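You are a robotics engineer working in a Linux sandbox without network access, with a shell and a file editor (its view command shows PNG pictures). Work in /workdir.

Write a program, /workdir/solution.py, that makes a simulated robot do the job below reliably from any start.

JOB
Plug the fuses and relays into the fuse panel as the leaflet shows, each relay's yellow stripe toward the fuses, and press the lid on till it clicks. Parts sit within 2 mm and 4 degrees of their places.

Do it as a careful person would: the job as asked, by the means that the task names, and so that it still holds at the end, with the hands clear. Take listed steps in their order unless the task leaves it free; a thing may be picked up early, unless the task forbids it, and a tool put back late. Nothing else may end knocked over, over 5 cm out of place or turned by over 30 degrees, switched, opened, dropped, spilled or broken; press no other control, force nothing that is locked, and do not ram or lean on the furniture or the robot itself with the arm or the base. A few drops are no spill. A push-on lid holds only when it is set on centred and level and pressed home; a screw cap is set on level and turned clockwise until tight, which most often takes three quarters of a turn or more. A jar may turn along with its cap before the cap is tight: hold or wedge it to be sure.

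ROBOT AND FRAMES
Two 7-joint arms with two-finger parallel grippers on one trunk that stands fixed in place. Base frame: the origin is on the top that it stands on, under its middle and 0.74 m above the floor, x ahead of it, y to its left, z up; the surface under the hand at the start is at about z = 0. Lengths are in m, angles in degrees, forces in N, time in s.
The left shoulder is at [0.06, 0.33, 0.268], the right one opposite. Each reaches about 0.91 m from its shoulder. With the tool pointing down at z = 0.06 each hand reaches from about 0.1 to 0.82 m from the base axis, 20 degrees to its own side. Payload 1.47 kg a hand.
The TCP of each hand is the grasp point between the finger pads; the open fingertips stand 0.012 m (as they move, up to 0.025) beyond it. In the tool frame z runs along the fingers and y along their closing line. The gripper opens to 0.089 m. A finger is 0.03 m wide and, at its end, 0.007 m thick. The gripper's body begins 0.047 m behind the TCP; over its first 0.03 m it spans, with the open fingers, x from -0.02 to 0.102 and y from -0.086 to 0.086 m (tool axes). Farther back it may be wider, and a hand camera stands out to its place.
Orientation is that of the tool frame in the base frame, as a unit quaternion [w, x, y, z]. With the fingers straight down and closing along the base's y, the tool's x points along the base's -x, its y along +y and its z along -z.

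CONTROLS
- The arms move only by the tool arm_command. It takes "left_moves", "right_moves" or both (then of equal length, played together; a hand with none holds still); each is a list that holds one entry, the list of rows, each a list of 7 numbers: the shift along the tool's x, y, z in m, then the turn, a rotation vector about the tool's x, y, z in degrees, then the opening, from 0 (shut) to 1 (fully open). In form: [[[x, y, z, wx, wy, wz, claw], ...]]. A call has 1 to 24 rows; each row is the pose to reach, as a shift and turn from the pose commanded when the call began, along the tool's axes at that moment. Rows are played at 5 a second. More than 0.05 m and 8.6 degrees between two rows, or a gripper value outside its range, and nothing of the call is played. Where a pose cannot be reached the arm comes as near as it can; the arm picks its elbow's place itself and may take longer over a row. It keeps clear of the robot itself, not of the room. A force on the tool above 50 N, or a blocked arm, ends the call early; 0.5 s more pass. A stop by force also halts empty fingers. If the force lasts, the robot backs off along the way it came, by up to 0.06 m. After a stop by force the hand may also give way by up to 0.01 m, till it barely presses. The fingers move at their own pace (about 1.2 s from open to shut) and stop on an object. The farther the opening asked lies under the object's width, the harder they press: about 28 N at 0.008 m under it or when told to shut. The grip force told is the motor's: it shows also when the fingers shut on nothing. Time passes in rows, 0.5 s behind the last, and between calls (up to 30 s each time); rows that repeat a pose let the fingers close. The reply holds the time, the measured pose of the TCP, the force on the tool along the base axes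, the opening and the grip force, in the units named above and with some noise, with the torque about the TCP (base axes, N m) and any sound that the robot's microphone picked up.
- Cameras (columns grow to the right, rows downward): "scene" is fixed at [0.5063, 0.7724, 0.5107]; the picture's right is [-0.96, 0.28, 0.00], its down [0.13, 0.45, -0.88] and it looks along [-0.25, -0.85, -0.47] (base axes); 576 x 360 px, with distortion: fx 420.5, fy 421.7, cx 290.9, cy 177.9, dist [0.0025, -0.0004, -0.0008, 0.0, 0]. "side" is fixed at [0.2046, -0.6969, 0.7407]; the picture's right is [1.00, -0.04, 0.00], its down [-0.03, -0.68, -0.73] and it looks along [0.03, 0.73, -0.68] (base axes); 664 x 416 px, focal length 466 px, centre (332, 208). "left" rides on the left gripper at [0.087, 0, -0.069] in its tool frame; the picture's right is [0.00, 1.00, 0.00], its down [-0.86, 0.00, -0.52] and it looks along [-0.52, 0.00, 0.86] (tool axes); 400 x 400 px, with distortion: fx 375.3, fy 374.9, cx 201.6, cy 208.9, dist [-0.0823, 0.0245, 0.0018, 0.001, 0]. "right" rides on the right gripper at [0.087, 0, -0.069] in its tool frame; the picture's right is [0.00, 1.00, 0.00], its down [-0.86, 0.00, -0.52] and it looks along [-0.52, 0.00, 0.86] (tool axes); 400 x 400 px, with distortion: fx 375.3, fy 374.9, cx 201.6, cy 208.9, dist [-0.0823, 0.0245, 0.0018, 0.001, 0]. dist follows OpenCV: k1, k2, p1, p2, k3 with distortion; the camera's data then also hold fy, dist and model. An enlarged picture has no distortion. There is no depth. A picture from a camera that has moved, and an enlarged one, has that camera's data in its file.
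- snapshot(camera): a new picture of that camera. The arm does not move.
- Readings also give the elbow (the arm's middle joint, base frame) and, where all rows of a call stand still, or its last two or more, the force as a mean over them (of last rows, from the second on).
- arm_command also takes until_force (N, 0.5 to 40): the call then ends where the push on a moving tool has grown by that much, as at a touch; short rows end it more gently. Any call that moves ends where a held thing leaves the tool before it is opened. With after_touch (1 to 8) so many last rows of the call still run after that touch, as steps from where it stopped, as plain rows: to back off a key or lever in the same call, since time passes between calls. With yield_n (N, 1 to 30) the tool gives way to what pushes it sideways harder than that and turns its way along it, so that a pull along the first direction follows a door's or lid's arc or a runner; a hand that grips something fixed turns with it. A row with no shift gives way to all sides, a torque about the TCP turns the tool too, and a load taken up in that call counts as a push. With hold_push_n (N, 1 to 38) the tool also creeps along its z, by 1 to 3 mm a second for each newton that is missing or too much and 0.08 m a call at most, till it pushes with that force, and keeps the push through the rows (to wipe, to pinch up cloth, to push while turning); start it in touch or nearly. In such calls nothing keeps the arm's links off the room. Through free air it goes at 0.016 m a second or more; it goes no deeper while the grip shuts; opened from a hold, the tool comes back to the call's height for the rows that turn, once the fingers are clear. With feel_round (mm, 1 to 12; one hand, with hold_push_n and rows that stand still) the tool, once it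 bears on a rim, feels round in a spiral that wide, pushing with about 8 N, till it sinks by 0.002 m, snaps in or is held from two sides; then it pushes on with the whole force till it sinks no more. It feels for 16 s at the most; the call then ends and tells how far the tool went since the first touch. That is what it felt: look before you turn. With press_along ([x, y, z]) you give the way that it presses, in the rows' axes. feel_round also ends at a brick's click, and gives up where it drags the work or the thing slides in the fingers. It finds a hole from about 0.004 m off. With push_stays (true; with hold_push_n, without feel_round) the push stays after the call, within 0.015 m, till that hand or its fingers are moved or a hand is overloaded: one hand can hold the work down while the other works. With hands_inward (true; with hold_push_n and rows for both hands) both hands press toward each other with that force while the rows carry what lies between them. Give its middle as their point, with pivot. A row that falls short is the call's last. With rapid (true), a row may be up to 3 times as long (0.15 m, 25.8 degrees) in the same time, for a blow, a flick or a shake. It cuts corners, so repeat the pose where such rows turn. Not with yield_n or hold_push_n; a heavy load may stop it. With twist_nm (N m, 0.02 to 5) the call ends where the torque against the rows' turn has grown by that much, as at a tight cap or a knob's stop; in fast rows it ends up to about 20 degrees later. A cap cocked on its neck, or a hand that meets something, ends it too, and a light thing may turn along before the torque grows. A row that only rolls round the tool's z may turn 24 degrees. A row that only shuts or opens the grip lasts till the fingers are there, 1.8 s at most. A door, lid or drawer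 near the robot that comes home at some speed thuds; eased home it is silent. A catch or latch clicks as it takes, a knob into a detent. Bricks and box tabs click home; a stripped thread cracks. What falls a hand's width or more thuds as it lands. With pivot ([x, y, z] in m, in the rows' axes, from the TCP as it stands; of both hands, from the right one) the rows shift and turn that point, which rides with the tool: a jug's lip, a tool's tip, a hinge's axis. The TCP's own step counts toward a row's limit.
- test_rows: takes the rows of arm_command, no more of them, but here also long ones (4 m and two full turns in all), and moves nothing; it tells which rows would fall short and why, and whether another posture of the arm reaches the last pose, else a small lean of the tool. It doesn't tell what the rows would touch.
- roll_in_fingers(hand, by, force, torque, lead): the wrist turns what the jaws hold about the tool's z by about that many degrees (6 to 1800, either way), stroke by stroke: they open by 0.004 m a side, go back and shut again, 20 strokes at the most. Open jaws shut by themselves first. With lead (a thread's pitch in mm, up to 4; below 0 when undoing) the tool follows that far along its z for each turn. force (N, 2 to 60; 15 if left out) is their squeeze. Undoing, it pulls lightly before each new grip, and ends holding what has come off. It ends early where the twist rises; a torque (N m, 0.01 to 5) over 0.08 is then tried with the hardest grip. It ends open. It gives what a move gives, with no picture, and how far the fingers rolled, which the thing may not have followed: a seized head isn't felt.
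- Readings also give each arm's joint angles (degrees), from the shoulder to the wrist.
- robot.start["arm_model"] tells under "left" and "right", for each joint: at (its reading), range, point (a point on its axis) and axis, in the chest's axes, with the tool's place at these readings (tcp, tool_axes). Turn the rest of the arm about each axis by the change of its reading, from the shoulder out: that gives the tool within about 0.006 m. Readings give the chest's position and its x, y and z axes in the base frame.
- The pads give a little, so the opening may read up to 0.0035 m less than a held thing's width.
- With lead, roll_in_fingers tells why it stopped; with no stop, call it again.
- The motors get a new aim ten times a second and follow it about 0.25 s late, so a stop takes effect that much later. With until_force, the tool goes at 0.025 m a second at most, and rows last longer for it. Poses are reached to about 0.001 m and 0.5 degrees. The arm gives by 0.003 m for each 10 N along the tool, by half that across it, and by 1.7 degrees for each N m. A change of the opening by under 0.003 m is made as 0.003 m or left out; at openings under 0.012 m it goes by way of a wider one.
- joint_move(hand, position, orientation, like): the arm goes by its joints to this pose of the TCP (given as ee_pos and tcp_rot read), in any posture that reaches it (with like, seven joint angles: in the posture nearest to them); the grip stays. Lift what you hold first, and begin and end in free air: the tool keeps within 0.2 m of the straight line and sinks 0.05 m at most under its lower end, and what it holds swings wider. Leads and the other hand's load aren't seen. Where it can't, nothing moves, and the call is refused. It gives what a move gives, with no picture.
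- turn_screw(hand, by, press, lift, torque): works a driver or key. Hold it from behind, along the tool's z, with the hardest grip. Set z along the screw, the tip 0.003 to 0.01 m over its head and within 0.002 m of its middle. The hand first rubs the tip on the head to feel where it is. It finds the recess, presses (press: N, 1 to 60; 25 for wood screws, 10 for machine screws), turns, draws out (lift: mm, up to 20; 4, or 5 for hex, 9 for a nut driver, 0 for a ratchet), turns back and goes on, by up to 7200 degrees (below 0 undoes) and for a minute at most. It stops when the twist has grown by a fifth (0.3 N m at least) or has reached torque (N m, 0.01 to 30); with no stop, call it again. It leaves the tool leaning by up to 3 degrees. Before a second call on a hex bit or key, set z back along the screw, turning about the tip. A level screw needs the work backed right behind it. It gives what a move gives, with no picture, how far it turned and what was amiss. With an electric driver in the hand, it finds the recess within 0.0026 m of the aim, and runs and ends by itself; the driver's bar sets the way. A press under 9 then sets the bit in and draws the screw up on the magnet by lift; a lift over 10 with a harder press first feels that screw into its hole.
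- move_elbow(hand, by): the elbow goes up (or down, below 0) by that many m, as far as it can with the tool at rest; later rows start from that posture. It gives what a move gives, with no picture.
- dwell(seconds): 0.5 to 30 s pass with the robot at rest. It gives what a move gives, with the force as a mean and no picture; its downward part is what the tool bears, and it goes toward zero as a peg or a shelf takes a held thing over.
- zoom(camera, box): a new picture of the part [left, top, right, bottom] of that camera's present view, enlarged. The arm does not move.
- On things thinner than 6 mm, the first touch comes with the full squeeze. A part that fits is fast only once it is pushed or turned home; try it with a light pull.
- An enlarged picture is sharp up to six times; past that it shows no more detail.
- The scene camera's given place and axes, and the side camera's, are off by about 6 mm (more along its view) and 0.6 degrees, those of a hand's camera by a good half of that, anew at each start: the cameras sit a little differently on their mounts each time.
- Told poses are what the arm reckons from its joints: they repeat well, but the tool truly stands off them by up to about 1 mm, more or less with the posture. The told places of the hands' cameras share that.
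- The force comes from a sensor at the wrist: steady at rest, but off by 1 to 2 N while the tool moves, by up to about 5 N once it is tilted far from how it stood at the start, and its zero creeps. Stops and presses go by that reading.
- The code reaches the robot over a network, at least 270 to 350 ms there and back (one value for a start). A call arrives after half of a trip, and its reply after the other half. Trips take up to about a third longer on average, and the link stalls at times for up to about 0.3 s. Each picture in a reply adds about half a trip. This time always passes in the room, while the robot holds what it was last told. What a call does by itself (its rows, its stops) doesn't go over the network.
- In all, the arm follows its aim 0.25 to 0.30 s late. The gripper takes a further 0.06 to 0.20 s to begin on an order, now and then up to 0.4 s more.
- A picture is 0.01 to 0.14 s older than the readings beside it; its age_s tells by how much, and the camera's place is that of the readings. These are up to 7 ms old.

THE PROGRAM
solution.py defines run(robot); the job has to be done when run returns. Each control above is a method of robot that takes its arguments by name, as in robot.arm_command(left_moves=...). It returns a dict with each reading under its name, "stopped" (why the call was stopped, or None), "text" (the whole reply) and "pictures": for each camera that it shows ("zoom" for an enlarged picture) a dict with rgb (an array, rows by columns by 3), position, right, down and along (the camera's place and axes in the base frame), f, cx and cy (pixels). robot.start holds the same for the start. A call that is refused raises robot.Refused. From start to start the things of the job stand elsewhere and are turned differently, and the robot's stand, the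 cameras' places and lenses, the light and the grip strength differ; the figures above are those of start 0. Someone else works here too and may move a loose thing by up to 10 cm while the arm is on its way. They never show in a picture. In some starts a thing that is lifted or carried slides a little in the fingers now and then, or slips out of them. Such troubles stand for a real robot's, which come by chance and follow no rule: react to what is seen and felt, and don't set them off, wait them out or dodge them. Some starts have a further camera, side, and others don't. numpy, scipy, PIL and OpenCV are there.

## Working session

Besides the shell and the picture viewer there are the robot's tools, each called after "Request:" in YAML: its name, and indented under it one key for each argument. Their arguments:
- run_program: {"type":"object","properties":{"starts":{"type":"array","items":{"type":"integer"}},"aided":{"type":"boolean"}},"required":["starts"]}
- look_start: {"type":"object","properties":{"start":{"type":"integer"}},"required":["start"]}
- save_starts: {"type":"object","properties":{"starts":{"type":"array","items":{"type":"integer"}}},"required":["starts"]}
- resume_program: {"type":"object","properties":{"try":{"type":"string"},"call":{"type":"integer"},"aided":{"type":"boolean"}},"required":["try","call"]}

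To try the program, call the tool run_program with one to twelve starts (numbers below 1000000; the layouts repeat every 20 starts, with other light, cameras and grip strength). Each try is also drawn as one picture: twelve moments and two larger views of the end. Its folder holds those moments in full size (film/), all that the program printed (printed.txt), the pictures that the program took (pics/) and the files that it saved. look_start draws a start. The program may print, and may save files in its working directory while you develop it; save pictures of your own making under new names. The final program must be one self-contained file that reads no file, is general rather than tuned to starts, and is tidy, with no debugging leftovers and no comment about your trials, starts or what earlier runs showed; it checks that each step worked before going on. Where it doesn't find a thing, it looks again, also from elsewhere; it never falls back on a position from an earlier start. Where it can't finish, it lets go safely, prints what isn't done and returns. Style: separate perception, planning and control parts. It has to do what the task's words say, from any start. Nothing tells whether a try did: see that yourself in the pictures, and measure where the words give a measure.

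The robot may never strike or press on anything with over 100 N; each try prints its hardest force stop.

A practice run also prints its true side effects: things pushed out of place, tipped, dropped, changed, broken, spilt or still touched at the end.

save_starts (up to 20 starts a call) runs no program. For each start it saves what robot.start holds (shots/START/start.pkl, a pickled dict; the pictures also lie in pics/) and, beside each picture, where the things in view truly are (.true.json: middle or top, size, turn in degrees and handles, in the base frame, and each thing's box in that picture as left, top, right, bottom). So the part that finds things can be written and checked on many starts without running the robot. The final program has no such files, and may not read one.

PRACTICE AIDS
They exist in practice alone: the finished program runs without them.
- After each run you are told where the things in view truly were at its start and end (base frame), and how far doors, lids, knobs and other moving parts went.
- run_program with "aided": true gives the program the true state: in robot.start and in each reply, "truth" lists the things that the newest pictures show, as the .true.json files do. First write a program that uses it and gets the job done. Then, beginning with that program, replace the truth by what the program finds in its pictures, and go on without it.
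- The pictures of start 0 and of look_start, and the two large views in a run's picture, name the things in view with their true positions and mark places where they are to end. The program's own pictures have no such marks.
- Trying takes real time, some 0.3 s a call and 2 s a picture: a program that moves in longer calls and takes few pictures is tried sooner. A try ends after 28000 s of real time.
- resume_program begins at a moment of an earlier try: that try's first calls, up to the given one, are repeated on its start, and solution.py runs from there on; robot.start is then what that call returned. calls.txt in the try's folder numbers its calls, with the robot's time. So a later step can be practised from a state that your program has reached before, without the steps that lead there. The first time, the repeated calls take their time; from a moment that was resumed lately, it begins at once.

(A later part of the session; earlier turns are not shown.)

```bash
cd /workdir && cat src/76_handling.py src/78_fitting.py src/80_job.py
```

```text
# --------------------------------------------------------------------------------------------------
# Control: picking up, laying down and handing over
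# --------------------------------------------------------------------------------------------------

HOVER = 0.075
# A grasp that costs more than this is used only where the part cannot be pushed.
FAIR_GRASP = 3.6


class Handler:
    """Gets loose parts into a hand that holds them by the head."""

    def __init__(self, cell, scout):
        self.cell, self.scout, self.scene = cell, scout, cell.scene

    def reach_for(self, part, grasps):
        """Bring open fingers down to a part by the first grasp that works out: arm and grasp, or None."""
        choices = ((arm, grasp) for grasp in grasps for arm in self.cell.arms_for(part.middle)
                   if arm.reaches(grasp.tcp_for(part.pose))
                   and arm.reaches(shift(grasp.shove) @ grasp.tcp_for(part.pose)))
        for arm, grasp in itertools.islice(choices, 5):
            self.cell.park(self.cell.other(arm))
            arm.draw_back()
            arm.grip(grasp.opening)
            if not self.cell.travel(arm, grasp.tcp_for(part.pose) @ shift(-HOVER * Z)):
                continue
            part.tried.append(grasp.tcp_for(part.pose))
            self.scout.confirm(arm, part)
            tcp = grasp.tcp_for(part.pose)
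            if room_to_reach(self.scene.obstacles(but=part), tcp, grasp.opening) > 0 and self.come_down(arm, tcp):
                return arm, grasp
        return None

    def come_down(self, arm, tcp):
        """Go in along the fingers by feel. Tells whether the arm could; a touch on the way is trouble."""
        above = tcp @ shift(-0.05 * Z)
        arm.move(above)
        left = arm.feel_to(tcp, 5)
        touched = bool(arm.stopped)
        if touched and left < 3 * MM:
            arm.nudge(-MM * tcp[:3, 2])
            return True
        if touched:
            raise Trouble("the fingers met something on their way down")
        return arm.is_at(tcp, 2 * MM, 2)

    def close_on(self, arm, load):
        """Shut the fingers on a thing; if they hold nothing they open again."""
        arm.grip(0)
        if arm.opening < EMPTY_GRIP:
            arm.grip(load.grasp.opening)
            raise Trouble(f"the {load.name} was not between the fingers")
        arm.load = load

    def pick(self, part, grasps):
        """Take a part up. Returns the arm that holds it, or None if no grasp could be reached."""
        arm, grasp = self.reach_for(part, grasps) or (None, None)
        if arm is not None:
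            self.close_on(arm, Load(pinched(part.kind, inverse(arm.tcp) @ part.pose, grasp.opening), part))
            part.tried.clear()
            arm.draw_back(stride=0.025)
        return arm

    def lay_down(self, arm):
        """Lay the held part flat on a free spot, or failing that on what is under the hand."""
        part, grasp = arm.load.part, arm.load.grasp
        self.cell.park(self.cell.other(arm))
        poses = laying_poses(self.scene, part, grasp, arm.tcp[:3, 3], arm.kinematics.shoulder)
        for tcp in itertools.islice(filter(lambda tcp: self.suits(arm, tcp), poses), 16):
            if self.cell.travel(arm, tcp @ shift(-0.045 * Z)):
                break
        else:
            tcp = placed(arm.tcp, arm.tcp[:3, 3] * [1, 1, 0])
        arm.feel_to(tcp @ shift(0.5 * MM * Z), 3)
        part.pose = lying_flat(part.kind, arm.tcp @ grasp.in_hand)
        part.laid_at.append(part.middle * [1, 1, 0])
        part.known = False
        self.let_go(arm)

    def suits(self, arm, tcp):
        """Whether an arm can lay its part down like this, and it can be taken from there for handing over."""
        part = arm.load.part
        for yaw in (0, -15, 15):
            part.pose = lying_flat(part.kind, tcp @ arm.load.grasp.in_hand, yaw)
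            if not any(hand.reaches(grasp.tcp_for(part.pose))
                       for grasp in giving_grasps(self.scene, part) for hand in self.cell.arms):
                return False
        return arm.reaches(tcp)

    def let_go(self, arm):
        arm.grip(arm.opening + 0.016)
        arm.load = None
        arm.draw_back()

    def push(self, part, distances, tilts):
        """Push a part to a freer place. Tells whether a way to do so was found."""
        arm, grasp = self.reach_for(part, shoves(self.scene, part, distances, tilts)) or (None, None)
        if arm is not None:
            start = arm.tcp
            arm.feel_to(shift(grasp.shove) @ start, 9)
            gone = arm.tcp[:3, 3] - start[:3, 3]
            arm.nudge(-4 * MM * grasp.shove / length(grasp.shove))
            arm.draw_back()
            part.pose, part.known = shift(gone) @ part.pose, False
        return arm is not None

    def relocate(self, part):
        """Take or push a part to a freer place. Tells whether a way to do so was found."""
        def carry(grasps):
            arm = self.pick(part, grasps)
            if arm is not None:
                self.lay_down(arm)
            return arm is not None

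        found = shifting_grasps(self.scene, part)
        return (carry([grasp for grasp in found if grasp.cost < FAIR_GRASP])
                or self.push(part, (0.04, 0.07), (0, -30, 30))
                or carry([grasp for grasp in found if grasp.cost >= FAIR_GRASP])
                or self.push(part, (0.02, 0.04), (0, -30, 30, 45, 55)))

    def make_room(self, part):
        """Move a part that cannot be taken as it lies, or else one of its neighbours."""
        def distance(other):
            return length(other.middle - part.middle)

        for mover in sorted(self.scene.loose, key=distance):
            if distance(mover) < 0.1 and (mover.known or self.scout.inspect(mover)) and self.relocate(mover):
                return
        raise Trouble(f"a {part.kind.name} is out of reach")

    def fetch(self, socket):
        """Get the part for a socket into a hand, held by its head. Returns that arm."""
        for _ in range(6):
            part = self.scout.choose(socket)
            giver = self.pick(part, giving_grasps(self.scene, part))
            if giver is None:
                self.make_room(part)
            elif choose_part(self.scene, socket)[0] is not part or not giver.grips_squarely():
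                self.lay_down(giver)
            else:
                return self.hand_over(giver)
        raise Trouble("the part could not be laid ready")

    def hand_over(self, giver):
        """The other hand takes the part over by its head. Returns that arm."""
        taker = self.cell.other(giver)
        part, held = giver.load.part, giver.load.grasp
        kind = part.kind
        self.cell.go(giver, giving_pose(giver.sign))
        grasp = taking_grasp(kind, giver.tcp, held.in_hand)
        taker.grip(grasp.opening + 0.01)
        self.cell.go(taker, grasp.tcp_for(giver.tcp @ held.in_hand) @ shift(-0.045 * Z))

        views = self.scout.see_held(giver)
        pose = giver.tcp @ held.in_hand
        pose = find_stripe(views[1], pose) if kind is RELAY else pose
        if pose is None:
            raise Trouble("the relay's stripe could not be made out")
        grasp = taking_grasp(kind, giver.tcp, inverse(giver.tcp) @ pose)
        if head_cover(kind, grasp) < 7.5 * MM:
            raise Trouble(f"the {kind.name} has slid too far for handing over")

        tcp = grasp.tcp_for(pose)
        taker.grip(grasp.opening)
        taker.move(tcp @ shift(-0.025 * Z))
        if taker.feel_to(tcp, 5) > 3 * MM:
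            raise Trouble("the taking hand met something")
        taker.grip(0)
        if abs(taker.opening - grasp.width) > SQUARE_GRIP:
            taker.grip(grasp.opening)
            raise Trouble(f"the taking hand did not shut squarely on the {kind.name}")
        taker.load = Load(pinched(kind, inverse(taker.tcp) @ pose, grasp.opening), part)
        giver.grip(held.width + 0.016)
        giver.load = None
        giver.move(giver.tcp @ shift(-0.09 * Z))
        return taker
# --------------------------------------------------------------------------------------------------
# Control: plugging in and closing the lid
# --------------------------------------------------------------------------------------------------

PRESSING_FORCE = 37
HARDEST_FORCE = 45
# How far over its seat a part is held for lining up.
LINING_UP = shift(0.045 * Z)


class Fitter:
    """Puts what a hand holds onto the panel and presses it home."""

    def __init__(self, cell, scout, handler):
        self.cell, self.scout, self.handler, self.scene = cell, scout, handler, cell.scene

    def plug(self, arm, socket):
        """Plug in the part that a hand holds by its head, while the other hand's camera watches."""
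        part, grasp = arm.load.part, arm.load.grasp
        watcher = self.cell.other(arm)
        watcher.grip(FULL_OPENING)
        self.cell.go(watcher, watcher.watching)
        seat = self.carry_to(arm, socket)
        part.pose, regrasp = seat, replace(grasp, opening=grasp.width + 6 * MM)
        for _ in range(3):
            self.line_up(arm, seat)
            snapped = self.push_home(arm, grasp.tcp_for(seat), part.kind.pin_length)
            if snapped or self.stands_in(arm, seat):
                break
            arm.move(LINING_UP @ arm.tcp, stride=0.01)
        else:
            raise Trouble("the pins did not find their slots")
        arm.grip(regrasp.opening)
        arm.load = None
        arm.move(LINING_UP @ arm.tcp)
        if not (snapped or self.press_head(arm, apply(seat, -part.kind.size[2] * Z))):
            part.misfits.append(socket)
            self.pull_out(arm, Load(regrasp, part))
            raise Trouble(f"the {part.kind.name} does not latch in this socket")
        self.scene.loose.remove(part)
        self.scene.seated[socket] = part

    def carry_to(self, arm, socket):
        """Take the held part over its socket. Returns its pose once home; a fuse may go either way round."""
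        kind, grasp = arm.load.part.kind, arm.load.grasp
        seats = [self.scene.socket(socket) @ turn(Z, roll) for roll in ((0, 180) if kind is FUSE else (0,))]
        # Near the robot the hand's camera had better face away from the post.
        seats.sort(key=lambda seat: -grasp.tcp_for(seat)[0, 0] * (seat[0, 3] < 0.26))
        for seat in seats:
            if self.cell.travel(arm, grasp.tcp_for(LINING_UP @ seat)):
                return seat
        raise Trouble("the socket is out of reach")

    def line_up(self, arm, seat):
        """Hold the part over its seat until the cameras find it there."""
        kind, grasp = arm.load.part.kind, arm.load.grasp
        for _ in range(3):
            arm.move_exactly(grasp.tcp_for(LINING_UP @ seat))
            if not arm.grips_squarely():
                raise Trouble(f"the {kind.name} is cocked in the fingers")
            self.scout.see_held(arm)
            if head_cover(kind, grasp) < 5 * MM or angle_between(grasp.in_hand[:3, 2], Z) > 20:
                raise Trouble(f"the {kind.name} has slid too far in the fingers")
            if is_near(arm.tcp @ grasp.in_hand, LINING_UP @ seat, 3 * MM, 4):
                return
        raise Trouble(f"the {kind.name} could not be lined up")

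    def push_home(self, arm, home, depth):
        """Come down lightly, feel for the way in if need be, and press. Tells whether it snapped."""
        def entered():
            return arm.tcp[2, 3] - home[2, 3] < depth - 2.2 * MM

        arm.move_exactly(shift((depth + 3 * MM) * Z) @ home)
        arm.snapped = False
        unloaded = arm.force
        arm.feel_to(shift(-MM * Z) @ home, 5, stride=2 * MM)
        if not entered():
            arm.feel_round(PRESSING_FORCE)
        if entered():
            self.press(arm, unloaded)
        return arm.snapped

    def press(self, arm, unloaded):
        """Press ever harder until something snaps, and take the force off again."""
        for force in (22, PRESSING_FORCE):
            if not arm.snapped:
                arm.press(force)
        if not arm.snapped:
            arm.nudge(-(HARDEST_FORCE - arm.force[2] + unloaded[2]) * GIVE_PER_NEWTON * Z)
        arm.ease_off()

    def stands_in(self, arm, seat):
        """Whether the held part is seen to be far enough in its socket to stand by itself."""
        self.scout.see_held(arm)
        return is_near(arm.tcp @ arm.load.grasp.in_hand, seat, 8 * MM, 12)

    def press_head(self, arm, head):
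        """Press a part that stands in its socket with the shut fingertips. Tells whether it snapped."""
        arm.grip(0)
        tcp = placed(arm.tcp, head + finger_reach(0) * Z)
        arm.move_exactly(shift(0.012 * Z) @ tcp)
        unloaded = arm.force
        arm.feel_to(shift(-2 * MM * Z) @ tcp, 5, stride=2 * MM)
        self.press(arm, unloaded)
        arm.move(LINING_UP @ arm.tcp)
        return arm.snapped

    def pull_out(self, arm, load):
        """Take a part that stands in a socket by its head and draw it out."""
        arm.grip(load.grasp.opening)
        self.handler.come_down(arm, load.grasp.tcp_for(load.part.pose))
        self.handler.close_on(arm, load)
        arm.move(LINING_UP @ arm.tcp, stride=0.005)

    def take_lid(self):
        """Grip the lid by its handle and lift it. Returns the arm."""
        scene, cell = self.scene, self.cell
        seat = scene.panel @ LID_SEAT
        for arm, grasp in itertools.product(cell.arms_for(scene.lid[:3, 3]), lid_grasps()):
            tcp = grasp.tcp_for(scene.lid)
            if not (arm.reaches(grasp.tcp_for(seat)) and arm.reaches(tcp)
                    and room_to_reach(replace(scene, lid=None).fixtures(), tcp, grasp.opening) > 5 * MM):
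                continue
            cell.park(cell.other(arm))
            if cell.travel(arm, tcp @ shift(-0.11 * Z)):
                break
        else:
            raise Trouble("the lid is out of reach")
        view = self.scout.look_at_lid(arm, LID_SHELL.moved(scene.lid).corners())
        scene.lid, score = fit_lid([view], scene.lid)
        if score < 0.45:
            raise Trouble("the lid is not where it was seen")
        arm.grip(grasp.opening)
        if not self.handler.come_down(arm, grasp.tcp_for(scene.lid)):
            raise Trouble("the lid is out of reach")
        grasp.in_hand = inverse(arm.tcp) @ scene.lid
        grasp.in_hand[1, 3] = 0
        self.handler.close_on(arm, Load(grasp))
        return arm

    def close_lid(self):
        """Press the lid on. One that leans on something is first stood on the table again."""
        self.scout.survey()
        if self.scene.lid is not self.scene.lid_stand:
            self.put_lid_back(self.take_lid())
            self.scout.survey()
        arm = self.take_lid()
        grasp = arm.load.grasp
        home = grasp.tcp_for(self.scene.panel @ LID_SEAT)
        high = home[2, 3] + 0.058
        for tcp in (arm.tcp, home):
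            arm.move(placed(tcp, np.r_[tcp[:2, 3], high]), stride=0.02)
        if arm.feel_to(shift(0.014 * Z) @ home, 5) > 2 * MM or not self.push_home(arm, home, 0.0085):
            raise Trouble("the lid did not go onto the panel")
        self.handler.let_go(arm)

    def put_lid_back(self, arm):
        """Stand the held lid where it last stood on the table."""
        self.scene.lid = None
        tcp = arm.load.grasp.tcp_for(self.scene.lid_stand)
        high = max(arm.tcp[2, 3] + 0.04, tcp[2, 3] + 0.085)
        for pose in (arm.tcp, tcp):
            arm.move(placed(pose, np.r_[pose[:2, 3], high]), stride=0.02)
        arm.feel_to(shift(-5 * MM * Z) @ tcp, 4)
        self.handler.let_go(arm)
# --------------------------------------------------------------------------------------------------
# The job
# --------------------------------------------------------------------------------------------------

ATTEMPTS = 7


class Job:
    def __init__(self, robot):
        self.cell = Cell(robot)
        self.scene = self.cell.scene
        self.scout = Scout(self.cell)
        self.handler = Handler(self.cell, self.scout)
        self.fitter = Fitter(self.cell, self.scout, self.handler)
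        self.left_to_do = [*SOCKETS, "lid"]

    def do(self):
        for arm in self.cell.arms:
            self.cell.park(arm)
        self.scout.get_bearings()
        while self.left_to_do:
            self.persist(self.left_to_do[0])
            self.left_to_do.pop(0)

    def persist(self, step):
        """Do one step; after trouble, empty the hands and start it again with a new look round."""
        for _ in range(ATTEMPTS):
            try:
                self.empty_hands()
                if step in SOCKETS:
                    return self.fitter.plug(self.handler.fetch(step), step)
                return self.fitter.close_lid()
            except Trouble as trouble:
                print(f"{step}: {trouble}")
                self.recover()
        raise Trouble(f"{step} failed {ATTEMPTS} times")

    def recover(self):
        try:
            self.empty_hands()
        except Trouble as trouble:
            print(trouble)
        self.scene.forget(self.scene.loose)
        self.scene.lid = None

    def empty_hands(self):
        """Draw the empty hands back and put down what the others hold."""
        for arm in sorted(self.cell.arms, key=lambda arm: arm.load is not None):
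            if arm.load is None:
                if arm.tcp[2, 3] < CRUISING_HEIGHT - 0.01 or self.cell.other(arm).load is not None:
                    arm.move(arm.tcp @ shift(-0.05 * Z))
            elif arm.load.part is None:
                self.fitter.put_lid_back(arm)
            else:
                self.handler.lay_down(arm)

    def stand_clear(self):
        self.recover()
        for arm in self.cell.arms:
            try:
                self.cell.park(arm)
            except Trouble as trouble:
                print(trouble)


def run(robot):
    job = Job(robot)
    try:
        job.do()
    except (Trouble, robot.Refused) as trouble:
        print(f"Giving up: {trouble}. Not done: {', '.join(job.left_to_do)}.")
    job.stand_clear()
```

```bash
cd /workdir && cat dev/hook.py dev/stress.py dev/scatter.py dev/ed.py dev/tr.sh dev/ins.py dev/load.py; ls runs | tail -8
```

```text
import pickle, time, traceback
_run=run
LOG=[]; _ctx=[]; _state={}
def _fmt(a):
    if isinstance(a,Part): return f'{a.kind.name}@{np.round(a.middle*1000).astype(int).tolist()}'
    if isinstance(a,Arm): return a.side
    if isinstance(a,Kind): return a.name
    if isinstance(a,Grasp): return 'G(c%.1f w%.0f o%.0f)'%(a.cost,a.width*1e3,a.opening*1e3)
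    if isinstance(a,View): return 'v%d'%getattr(a,'no',-1)
    if isinstance(a,np.ndarray) and a.shape==(4,4): s=step_between(np.eye(4),a); return f'P{np.round(s[:3]*1000,1).tolist()}{np.round(s[3:],1).tolist()}'
    if isinstance(a,np.ndarray): return str(np.round(a,3).tolist()) if a.size<5 else 'arr'
    if isinstance(a,(list,tuple)): return '['+','.join(map(_fmt,a))+']' if len(a)<4 else f'[{len(a)}]'
    if callable(a): return '.'
    if isinstance(a,float): return '%.4g'%a
    if isinstance(a,(Scene,Scout,Cell,Handler,Fitter,Job)): return '.'
    return str(a)
_out=open('trace.txt','w')
def _say(s): _out.write('%4d %6.1f '%(_state.get('n',0),_state.get('t',0))+'  '*len(_ctx)+s+'\n'); _out.flush()
def _wrap(owner,name,enter=True):
    f=owner[name] if isinstance(owner,dict) else getattr(owner,name)
    def g(*a,**k):
        head=f'{name}({", ".join(x for x in map(_fmt,a) if x!=".")})'
        if enter: _say(head)
        _ctx.append(name)
        try: r=f(*a,**k)
        except Trouble as e: _ctx.pop(); _say(f'!! {name}: {e}'); raise
        _ctx.pop()
        if not enter: _say(head+' = '+_fmt(r))
        elif r is not None: _say('= '+_fmt(r))
        return r
    if isinstance(owner,dict): owner[name]=g
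    else: setattr(owner,name,g)
for _n in 'find_panel calibrate find_trays read_leaflet survey inspect confirm choose'.split(): _wrap(Scout,_n)
for _n in 'reach_for come_down pick lay_down push make_room fetch hand_over'.split(): _wrap(Handler,_n)
for _n in 'plug line_up push_home stands_in press_head pull_out take_lid close_lid put_lid_back'.split(): _wrap(Fitter,_n)
for _n in 'persist recover'.split(): _wrap(Job,_n)
for _n in 'fit_part fit_tumbled refit_part fit_held find_stripe choose_part fit_lid fit_leaning_lid'.split(): _wrap(globals(),_n,False)
_look=Arm.look
def _look2(s,points=None):
    v=_look(s,points); v.no=len(LOG)
    LOG.append(dict(truth=_state.get('truth'),tag='%d %s'%(v.no,_ctx[-1] if _ctx else ''),side=s.side,rgb=v.rgb,told=v.told,pose=v.pose.copy(),focal=v.focal,centre=v.centre,distortion=v.distortion,tcp=s.tcp,opening=s.opening,ctx=list(_ctx),n=_state.get('n'),hands=[(a.tcp,a.opening) for a in _state['arms']]))
    _say(f'picture {v.no} {s.side}'+(' zoom' if points is not None else '')); return v
Arm.look=_look2
_init=Job.__init__
def _init2(s,robot): _init(s,robot); _state['arms']=s.cell.arms; _state['job']=s
Job.__init__=_init2
import io,base64,zlib
class _P(pickle.Pickler):
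    def persistent_id(s,o): return 'F' if o is FUSE else 'R' if o is RELAY else 'robot' if o is _state['robot'] else None
    def reducer_override(s,o):
        if isinstance(o,type) and globals().get(o.__name__) is o and o.__module__==Job.__module__: return eval,('__import__("builtins")._G["%s"]'%o.__name__,)
        return NotImplemented
class _U(pickle.Unpickler):
    def persistent_load(s,k): return {'F':FUSE,'R':RELAY,'robot':_state['robot']}[k]
import builtins; builtins._G=globals()
def _dump(job):
    try:
        for a in job.cell.arms: a.picture=dict(a.picture,rgb=np.zeros((400,400,3),np.uint8))
        b=io.BytesIO(); _P(b,4).dump(job); _state.setdefault('dumps',{})[_state['n']]=base64.b64encode(zlib.compress(b.getvalue())).decode()
    except Exception as e: _say('dump failed %r'%e)
_eh=Job.empty_hands
def _eh2(s):
    if _ctx[-1:]==['persist']: _dump(s); _say('STATE')
    _eh(s)
Job.empty_hands=_eh2
RESUME=None; MAXCALLS=1500; MAXREAL=2400; _T0=time.time()
def _resume(robot):
    job=_U(io.BytesIO(zlib.decompress(base64.b64decode(RESUME)))).load(); _state['arms']=job.cell.arms; _state['job']=job
    try:
        while job.left_to_do:
            job.persist(job.left_to_do[0]); job.left_to_do.pop(0)
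    except Trouble as t: print('giving up',t)
    job.stand_clear()
def run(robot):
    _state['robot']=robot
    def spy(name):
        f=getattr(robot,name)
        def g(**k):
            if _state.get('n',0)>MAXCALLS or time.time()-_T0>MAXREAL: raise SystemError('dev limit')
            side=k.get('hand') or ('left' if 'left_moves' in k else 'right')
            try: o=f(**k)
            except robot.Refused as e: _state['n']=_state.get('n',0)+1; _say(f'~ {name} {side} REFUSED {str(e)[:60]} {np.round(k.get("position",0),3).tolist()} {np.round(k.get("orientation",0),3).tolist()} {np.round(k.get("like",0)).tolist()}'); raise
            _state['n']=_state.get('n',0)+1
            if 'truth' in o and name in('snapshot','zoom'): _state['truth']=o['truth']
            if name in('arm_command','joint_move'):
                _state['t']=o['time_s']
                extra=[l[:90] for l in o['text'].splitlines() if not l.startswith(('time','left','right','chest','head','stops so far'))]
                opts={x:y for x,y in k.items() if x in('until_force','hold_push_n','feel_round')}
                _say(f'~ {name[0]} {side} {np.round(np.array(o[side+"_ee_pos"])*1000,1).tolist()} F{o[side+"_wrist_force"]} o{o[side+"_opening"]*1000:.1f} {opts or ""} {extra or ""}')
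            return o
        setattr(robot,name,g)
    for n in('arm_command','joint_move','snapshot','zoom'): spy(n)
    t0=time.process_time()
    try: (_resume if RESUME else _run)(robot)
    except Exception: traceback.print_exc(limit=-3)
    job=_state['job']
    print('left',job.left_to_do,'calls',_state['n'],'pics',len(LOG),'t',_state['t'],'cpu %.0f'%(time.process_time()-t0))
    for l in LOG: l['rgb']=cv2.imencode('.png',l['rgb'])[1]
    pickle.dump(dict(log=LOG,dumps=_state.get("dumps"),lid=job.scene.lid,panel=job.scene.panel,trays=job.scene.trays,leaflet=job.scene.leaflet,plan=job.scene.plan,seated={k:p.samples for k,p in job.scene.seated.items()}),open('log.pkl','wb'))
ATTEMPTS=14
PART_DROPS,LID_DROPS,CHANCE=6,1,0.5
_S=dict(parts=0,lid=0)
def _rng():
    if 'rng' not in _S: _S['rng']=np.random.default_rng(int(abs(_state['job'].scene.panel[:2,3]).sum()*1e7))
    return _S['rng']
def _drop(arm):
    _say('FORCED DROP'); print('forced drop at',np.round(arm.tcp[:3,3],3).tolist())
    arm.grip(arm.opening+0.025); arm.grip(0)
_pick=Handler.pick
def _pick2(s,part,grasps):
    arm=_pick(s,part,grasps); r=_rng()
    if arm is not None and _S['parts']<PART_DROPS and r.random()<CHANCE:
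        _S['parts']+=1; f=r.uniform(0.1,1)
        p=arm.tcp[:3,3]*(1-f)+f*np.array([0.3,0,0.18])+np.r_[r.normal(0,0.03,2),0]
        arm.move(placed(arm.tcp,p)@turn(Y,r.uniform(-15,15))@turn(X,r.uniform(-15,15))); _drop(arm)
    return arm
Handler.pick=_pick2
_take=Fitter.take_lid
def _take2(s):
    arm=_take(s); r=_rng()
    if _S['lid']<LID_DROPS:
        _S['lid']+=1; home=arm.load.grasp.tcp_for(s.scene.panel@LID_SEAT); high=home[2,3]+0.058; f=r.uniform(0.15,1)
        start=placed(arm.tcp,np.r_[arm.tcp[:2,3],high]); arm.move(start,0.02)
        arm.move(start@step_pose(f*step_between(start,placed(home,np.r_[home[:2,3],high]))),0.02); print('lid share %.2f'%f)
        try: _drop(arm)
        except Trouble:
            spot=s.scene.panel[:3,3]+0.04*X
            for cams in [overhead_views(spot)]+[slanted_views(spot,h) for h in (0,90,-90,180)]:
                a=s.cell.aim_either(cams)
                if a: _ctx.append('lidlook'); a.look(); _ctx.pop()
            raise
    return arm
Fitter.take_lid=_take2
# seat some relays, scatter the rest over the fixtures, then find and clear each
def _truth_parts(): 
    return [t for t in _state['alltruth'].values()]
def _scatter(job):
    cell,sc,scout,H=job.cell,job.scene,job.scout,job.handler
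    for arm in cell.arms: cell.park(arm)
    scout.get_bearings()
    r=np.random.default_rng(int(abs(sc.panel[:2,3]).sum()*1e7))
    for name in list(SOCKETS)[:r.integers(1,4)]: job.persist(name)
    scout.survey(); drops=0
    for part in list(sc.loose):
        try:
            arm=H.pick(part,giving_grasps(sc,part)) or H.pick(part,[g for g in shifting_grasps(sc,part) if g.cost<3.6])
            if arm is None: continue
            sc.loose.remove(part)
            p=sc.panel[:3,3]*[1,1,0]+[r.uniform(-0.06,0.12),r.uniform(-0.24,0.24),r.uniform(0.14,0.18)]
            arm.move(placed(arm.tcp,p)@turn(Y,r.uniform(-15,15))@turn(X,r.uniform(-15,15)))
            arm.grip(arm.opening+0.025); arm.load=None; drops+=1; arm.draw_back()
        except Trouble as t: print('scatter',t); job.empty_hands()
    print('drops',drops); job.recover(); _dump(job); _say('SCATTERED')
    _clear(job)
def _clear(job):
    cell,sc,scout,H=job.cell,job.scene,job.scout,job.handler
    for attempt in range(5):
        try:
            job.empty_hands()
            try: scout.survey()
            except Trouble as t: print(t,sc.missing(FUSE),sc.missing(RELAY))
            if attempt==0: print('found',[(p.kind.letter,*np.round(p.middle*1000).astype(int).tolist()) for p in sc.loose])
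            for _ in range(16):
                hard=[p for p in sc.loose if not p.known or p.corners()[:,2].min()>0.005 or p.kind.flat_side(p.pose) is None or not giving_grasps(sc,p)]
                if not hard: print('cleared; missing',sc.missing(FUSE),sc.missing(RELAY)); return
                p=max(hard,key=lambda p:p.middle[2])
                if not p.known: scout.inspect(p)
                else: H.make_room(p)
            print('still',len(hard)); return
        except Trouble as t: print('clear',t); job.recover()
Job.do=_scatter
_ins=Scout.inspect
def _ins2(s,part):
    n=len(LOG); rec=dict(obst=[(b.half*2,b.pose) for b in s.scene.obstacles(but=part) if isinstance(b,Box)],middle=part.middle,floor=s.scene.floor_under(part.middle))
    ok=_ins(s,part); rec.update(ok=ok,views=list(range(n,len(LOG))),pose=part.pose,kind=part.kind.name)
    if len(LOG)>n: LOG[n]['rec']=rec
    return ok
Scout.inspect=_ins2
MAXCALLS=1100
def sub(f,a,b,n=1):
    f='/workdir/'+f; s=open(f).read(); assert s.count(a)>=1,(f,a); open(f,'w').write(s.replace(a,b) if n==0 else s.replace(a,b,n))
def cut(f,a,b,new):
    f='/workdir/'+f; s=open(f).read(); i=s.index(a); j=s.index(b,i) if b else len(s); open(f,'w').write(s[:i]+new+s[j:])
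#!/bin/bash
# tr.sh start from to [full]
f=$(ls -d /workdir/runs/*_start$1 | tail -1)/trace.txt
if [ -n "$4" ]; then awk -v a=$2 -v b=$3 '$1>=a && $1<=b' $f | sed 's/   */  /g' | cut -c1-${W:-190}
else awk -v a=$2 -v b=$3 '$1>=a && $1<=b' $f | grep -v '~ [aj] \|picture\|fit_part\|fit_lid\|survey(\|choose(\|reach_for(\|= True' | sed 's/   */  /g' | cut -c1-${W:-190}; fi
import sys,glob,re,numpy as np
from scipy.spatial.transform import Rotation as R
for r in sorted(glob.glob(f'/workdir/runs/{sys.argv[1]}_start*')):
    L=open(r+'/trace.txt').read().splitlines(); out=[]
    for i,l in enumerate(L):
        if ' plug(' in l: sock=l.split(', ')[1][:2]; side=l.split('(')[1][0]
        if 'close_lid' in l: sock='lid'; tilt=0
        if 'fit_held' in l:
            rv=eval(re.findall(r'\]\[([^\]]*)\]\]$',l)[0]); tilt=np.degrees(np.arcsin(R.from_rotvec(rv,degrees=True).as_matrix()[0,2]))
        if ' push_home(' in l:
            home=eval(re.search(r'P(\[[^\]]*\])',l).group(1)); S=[]
            for m in L[i+1:]:
                if '~ a' not in m: break
                S.append(m)
            pos=[np.array(eval(re.search(r'(\[[^\]]*\]) F',m).group(1))) for m in S]
            k=[j for j,m in enumerate(S) if 'until_force' in m]
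            if not k: out.append(sock+'?'); continue
            k=k[0]; snap=[re.search(r'push_n.: (\d+)',m) for m in S if 'snap' in m or 'click' in m]
            d=pos[-1]-pos[k-1]
            out.append(f"{sock}{side} t{tilt:.0f} h{pos[k][2]-home[2]:.0f}{'*' if any('feel_round' in m for m in S) else ''} d{d[0]:.1f},{d[1]:.1f} s{(snap[0].group(1) if snap[0] else '+') if snap else 'NO'}")
        if 'press_head(' in l: out.append('HEAD')
    print(r.split('start')[1],' | '.join(out))
import sys,json,glob,pickle,time,os
from PIL import Image
sys.path.insert(0,'/workdir/tmp')
from mont import mont
for _f in sorted(glob.glob('/workdir/src/[1-8]*.py')): exec(compile(open(_f).read(),_f,'exec'))
np.set_printoptions(precision=3,suppress=True,linewidth=170)
def loadpic(f):
    j=json.load(open(f.replace('.png','.json'))); j['rgb']=np.array(Image.open(f).convert('RGB')); return j
def truth(layout):
    T={}
    for f in glob.glob(f'/workdir/shots/{layout%20}/pics/*.true.json'):
        for t in json.load(open(f))['things']: T[(t['name'],tuple(t['centre']))]=t
    return list(T.values())
def asview(l,mount=None):
    v=View.__new__(View); v.rgb=l['rgb']; v.told=l['told']; v.pose=l['pose'].copy(); v.focal=l['focal']; v.centre=l['centre']; v.distortion=l['distortion']; v.size=np.array(v.rgb.shape[1::-1]); v.blockers=[]
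    return v
def log(run): return pickle.load(open(f'/workdir/runs/{run}/log.pkl','rb'))
def show(L,cols=6,size=300,out='/workdir/tmp/a.png'):
    ims=[]
    for l in L:
        im,tag=(l['rgb'],l['tag']+' '+l['side']) if isinstance(l,dict) else l
        f=size/max(im.shape[:2]); im=cv2.resize(im,None,fx=f,fy=f,interpolation=cv2.INTER_AREA); cv2.putText(im,tag,(3,12),0,0.45,(255,0,255),1); ims.append(im)
    mont(ims,cols,out)
RUNS=sorted(os.path.basename(d) for d in glob.glob('/workdir/runs/01[01]_start*'))
def fixed(run):
    """log with mounts recomputed"""
    f=f'/workdir/tmp/fix_{run}.pkl'
    if os.path.exists(f): return pickle.load(open(f,'rb'))
    L=log(run); p=find_panel(asview(L[0])); fit={}
    for side in('left','right'): fit[side]=calibrate([asview(l) for l in L if l['tag']=='cal' and l['side']==side],p)
    panel=upright(np.r_[(fit['left'][1][:2,3]+fit['right'][1][:2,3])/2,PANEL_HEIGHT],(yaw_of(fit['left'][1])+yaw_of(fit['right'][1]))/2)
    L=[l for l in L if l['tag']!='fit']
    for l in L:
        m,q=fit[l['side']]; w=shift(panel[:3,3]-q[:3,3]); l['pose']=w@l['told']@m; l['tcp']=w@l['tcp']
    pickle.dump((L,panel),open(f,'wb')); return L,panel
def draw(v,outline,pose,col=(255,0,255),im=None):
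    im=v.rgb.copy() if im is None else im
    for p in v.project(outline.seen(v,pose)[0]): cv2.circle(im,(int(round(p[0]*8)),int(round(p[1]*8))),10,col,-1,cv2.LINE_AA,3)
    return im
def groups(L):
    G={}
    for l in L:
        if l['tag'] in('part','near'): G.setdefault(tuple(l['truth']['centre']),[]).append(l)
    return list(G.values())
def last(start): return sorted(glob.glob(f'/workdir/runs/*_start{start}'))[-1]
def log2(start):
    D=pickle.load(open((last(start) if isinstance(start,int) else '/workdir/runs/'+start)+'/log.pkl','rb'))
    for l in D['log']: l['rgb']=cv2.imdecode(l['rgb'],1)
    return D
018_start54
018_start64
018_start71
018_start73
018_start76
018_start78
019_start72
019_start77
```

```bash
cd /workdir && grep -n "SCATTERED" runs/019_start72/trace.txt; awk '/SCATTERED/{f=1} f' runs/019_start72/trace.txt | grep "inspect(\|fit_tumbled\|^.\{14\} *= \(True\|False\)\|fit_part(\[v[0-9]*,v\|!! [a-z_]*:" | sed 's/   */ /g' | cut -c1-170 | head -70
```

```text
394: 239  482.9 SCATTERED
 295 591.4 inspect(fuse@[295, -218, 23])
 300 605.5 fit_part([v97,v98], [0.295, -0.218, 0.022], [15]) = [0.9413,fuse,P[288.6, -225.1, 24.3][82.3, -30.9, -32.6]]
 300 605.5 = True
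 300 605.5 inspect(relay@[326, -171, 14])
 304 612.6 fit_part([v99,v100], [0.326, -0.171, 0.0], [18]) = [0.8648,relay,P[329.1, -174.4, 35.2][0.7, 2.0, 23.7]]
 304 612.6 = True
 304 612.6 inspect(fuse@[344, -312, 24])
 308 622.1 fit_part([v101,v102], [0.344, -0.312, 0.022], [23]) = [0.8766,fuse,P[351.0, -319.9, 25.3][81.2, 29.0, 29.9]]
 308 622.1 = True
 308 622.1 inspect(fuse@[306, 129, 23])
 314 640.2 fit_part([v103,v104], [0.306, 0.129, 0.022], [26]) = [0.9168,fuse,P[296.4, 128.2, 24.6][66.5, -62.2, -69.5]]
 314 640.2 = True
 314 640.2 inspect(relay@[362, 86, 16])
 319 654.5 fit_part([v105,v106], [0.362, 0.086, 0.0], [29]) = [0.7893,relay,P[367.7, 75.6, 13.5][46.6, 80.3, -49.3]]
 319 654.5 refit_part([v105,v106], relay, P[367.7, 75.6, 13.5][46.6, 80.3, -49.3]) = [0.776,P[367.8, 75.7, 13.6][48.1, 80.3, -48.2]]
 319 654.5 = True
 319 654.5 inspect(fuse@[288, 86, -1])
 324 668.6 fit_part([v107,v108], [0.288, 0.086, 0.0], [34]) = [0.7882,fuse,P[298.6, 78.3, 5.3][77.7, 41.1, 42.9]]
 324 668.6 refit_part([v107,v108], fuse, P[298.6, 78.3, 5.3][77.7, 41.1, 42.9]) = [0.7727,P[298.9, 78.4, 4.6][82.2, 43.2, 43.3]]
 324 668.6 = True
 371 747.1 inspect(fuse@[388, 174, -2])
 375 754.8 fit_part([v141,v142], [0.388, 0.174, 0.0], [37]) = [0.8851,fuse,P[398.4, 164.1, 5.1][82.0, 28.8, 33.9]]
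 375 754.8 refit_part([v141,v142], fuse, P[398.4, 164.1, 5.1][82.0, 28.8, 33.9]) = [0.8882,P[398.3, 164.2, 4.8][85.9, 31.5, 31.5]]
 375 754.8 = True
 375 754.8 inspect(relay@[432, -271, 10])
 380 770.4 fit_part([v143,v144], [0.432, -0.271, 0.0], [40]) = [0.7208,relay,P[438.9, -259.8, 14.0][-86.4, 15.5, -18.1]]
 380 770.4 fit_tumbled([v143,v144], [0.432, -0.271, 0.0], fuse, [40]) = [0.4033,fuse,P[432.4, -258.1, 18.5][-7.4, 100.7, 105.7]]
 380 770.4 fit_tumbled([v143,v144], [0.432, -0.271, 0.0], relay, [40]) = [0.7368,relay,P[438.6, -259.6, 13.9][-86.0, 16.6, -15.7]]
 380 770.4 refit_part([v143,v144], relay, P[438.6, -259.6, 13.9][-86.0, 16.6, -15.7]) = [0.7063,P[438.9, -259.8, 14.0][-88.8, 16.7, -16.7]]
 380 770.4 = True
 380 770.4 inspect(fuse@[362, -7, 51])
 384 797.0 fit_part([v145,v146], [0.362, -0.007, 0.037], [45]) = [0.369,fuse,P[346.5, -19.8, 40.2][91.9, 17.7, -3.7]]
 384 797.0 fit_tumbled([v145,v146], [0.362, -0.007, 0.037], fuse, [45]) = [0.408,fuse,P[345.9, -20.6, 41.1][92.6, 22.9, -5.9]]
 384 797.0 = False
 384 797.0 inspect(fuse@[329, 94, 4])
 390 823.6 fit_part([v147,v148], [0.329, 0.094, 0.0], [45]) = [0.3947,fuse,P[298.3, 108.6, 21.8][3.4, -79.0, 6.0]]
 390 823.6 fit_tumbled([v147,v148], [0.329, 0.094, 0.0], fuse, [45]) = [0.5467,fuse,P[307.8, 101.9, 18.6][2.1, -172.0, -44.8]]
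 393 840.6 fit_part([v147,v148,v149], [0.329, 0.094, 0.0], [45]) = [0.3334,fuse,P[307.8, 108.3, 17.4][4.8, -92.9, 4.8]]
 393 840.6 fit_tumbled([v147,v148,v149], [0.329, 0.094, 0.0], fuse, [45]) = [0.468,fuse,P[307.1, 103.5, 18.3][0.4, 172.4, 51.7]]
 393 840.6 = False
 393 840.6 inspect(relay@[292, -298, 36])
 398 864.6 fit_part([v150,v151], [0.292, -0.298, 0.022], [45]) = [0.3864,fuse,P[279.3, -298.5, 23.4][-10.2, 133.0, 120.7]]
 398 864.6 fit_tumbled([v150,v151], [0.292, -0.298, 0.022], fuse, [45]) = [0.3834,fuse,P[279.7, -299.1, 23.8][-8.5, 126.0, 119.7]]
 398 864.6 = False
 398 864.6 inspect(relay@[348, -327, 14])
 403 880.4 fit_part([v152,v153], [0.348, -0.327, 0.0], [45]) = [0.2305,relay,P[340.1, -300.2, 12.1][-40.8, -89.8, -48.0]]
 403 880.4 fit_tumbled([v152,v153], [0.348, -0.327, 0.0], fuse, [45]) = [0.8411,fuse,P[351.0, -319.8, 25.4][84.6, 31.1, 28.7]]
 403 880.4 = False
 444 951.8 inspect(fuse@[437, -63, 75])
 449 967.6 fit_part([v184,v185], [0.437, -0.063, 0.06], [45]) = [0.383,fuse,P[434.0, -59.1, 67.5][76.7, 77.2, 61.4]]
 449 967.6 fit_tumbled([v184,v185], [0.437, -0.063, 0.06], fuse, [45]) = [0.6394,fuse,P[435.9, -59.1, 59.3][117.7, -118.1, -17.9]]
 452 984.5 fit_part([v184,v185,v186], [0.437, -0.063, 0.06], [45]) = [0.4554,fuse,P[444.2, -54.7, 74.0][82.3, -76.1, 56.0]]
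 452 984.5 fit_tumbled([v184,v185,v186], [0.437, -0.063, 0.06], fuse, [45]) = [0.6976,fuse,P[436.2, -48.5, 58.6][117.2, -118.0, -14.6]]
 452 984.5 = True
 459 1020.6 = True
 461 1023.9 !! pick: the fuse was not between the fingers
 461 1023.9 !! make_room: the fuse was not between the fingers
 507 1121.1 inspect(fuse@[303, -193, 4])
 512 1131.6 fit_part([v216,v217], [0.303, -0.193, 0.0], [45]) = [0.2878,fuse,P[314.2, -177.5, 19.9][5.6, -1.1, 111.3]]
 512 1131.6 fit_tumbled([v216,v217], [0.303, -0.193, 0.0], fuse, [45]) = [0.8167,fuse,P[289.1, -225.3, 25.1][88.6, -31.8, -30.8]]
 512 1131.6 = False
 512 1131.6 inspect(fuse@[336, -6, 41])
 516 1154.7 fit_part([v218,v219], [0.336, -0.006, 0.037], [45]) = [0.3541,fuse,P[342.3, -19.3, 39.9][89.8, 1.5, 0.8]]
 516 1154.7 fit_tumbled([v218,v219], [0.336, -0.006, 0.037], fuse, [45]) = [0.468,fuse,P[343.6, -19.0, 37.7][96.4, 4.8, -0.2]]
 519 1173.8 fit_part([v218,v219,v220], [0.336, -0.006, 0.037], [45]) = [0.3553,fuse,P[344.6, -19.4, 39.3][93.6, 1.0, 1.8]]
 519 1173.8 fit_tumbled([v218,v219,v220], [0.336, -0.006, 0.037], fuse, [45]) = [0.3662,fuse,P[343.9, -19.1, 37.7][98.2, 11.3, -3.7]]
 519 1173.8 = False
 519 1173.8 inspect(fuse@[322, 96, 4])
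 524 1204.8 fit_part([v221,v222], [0.322, 0.096, 0.0], [45]) = [0.3977,fuse,P[293.1, 108.3, 14.9][4.4, -86.6, 5.7]]
 524 1204.8 fit_tumbled([v221,v222], [0.322, 0.096, 0.0], fuse, [45]) = [0.5319,fuse,P[306.4, 112.5, 19.3][2.1, -177.0, -6.5]]
```

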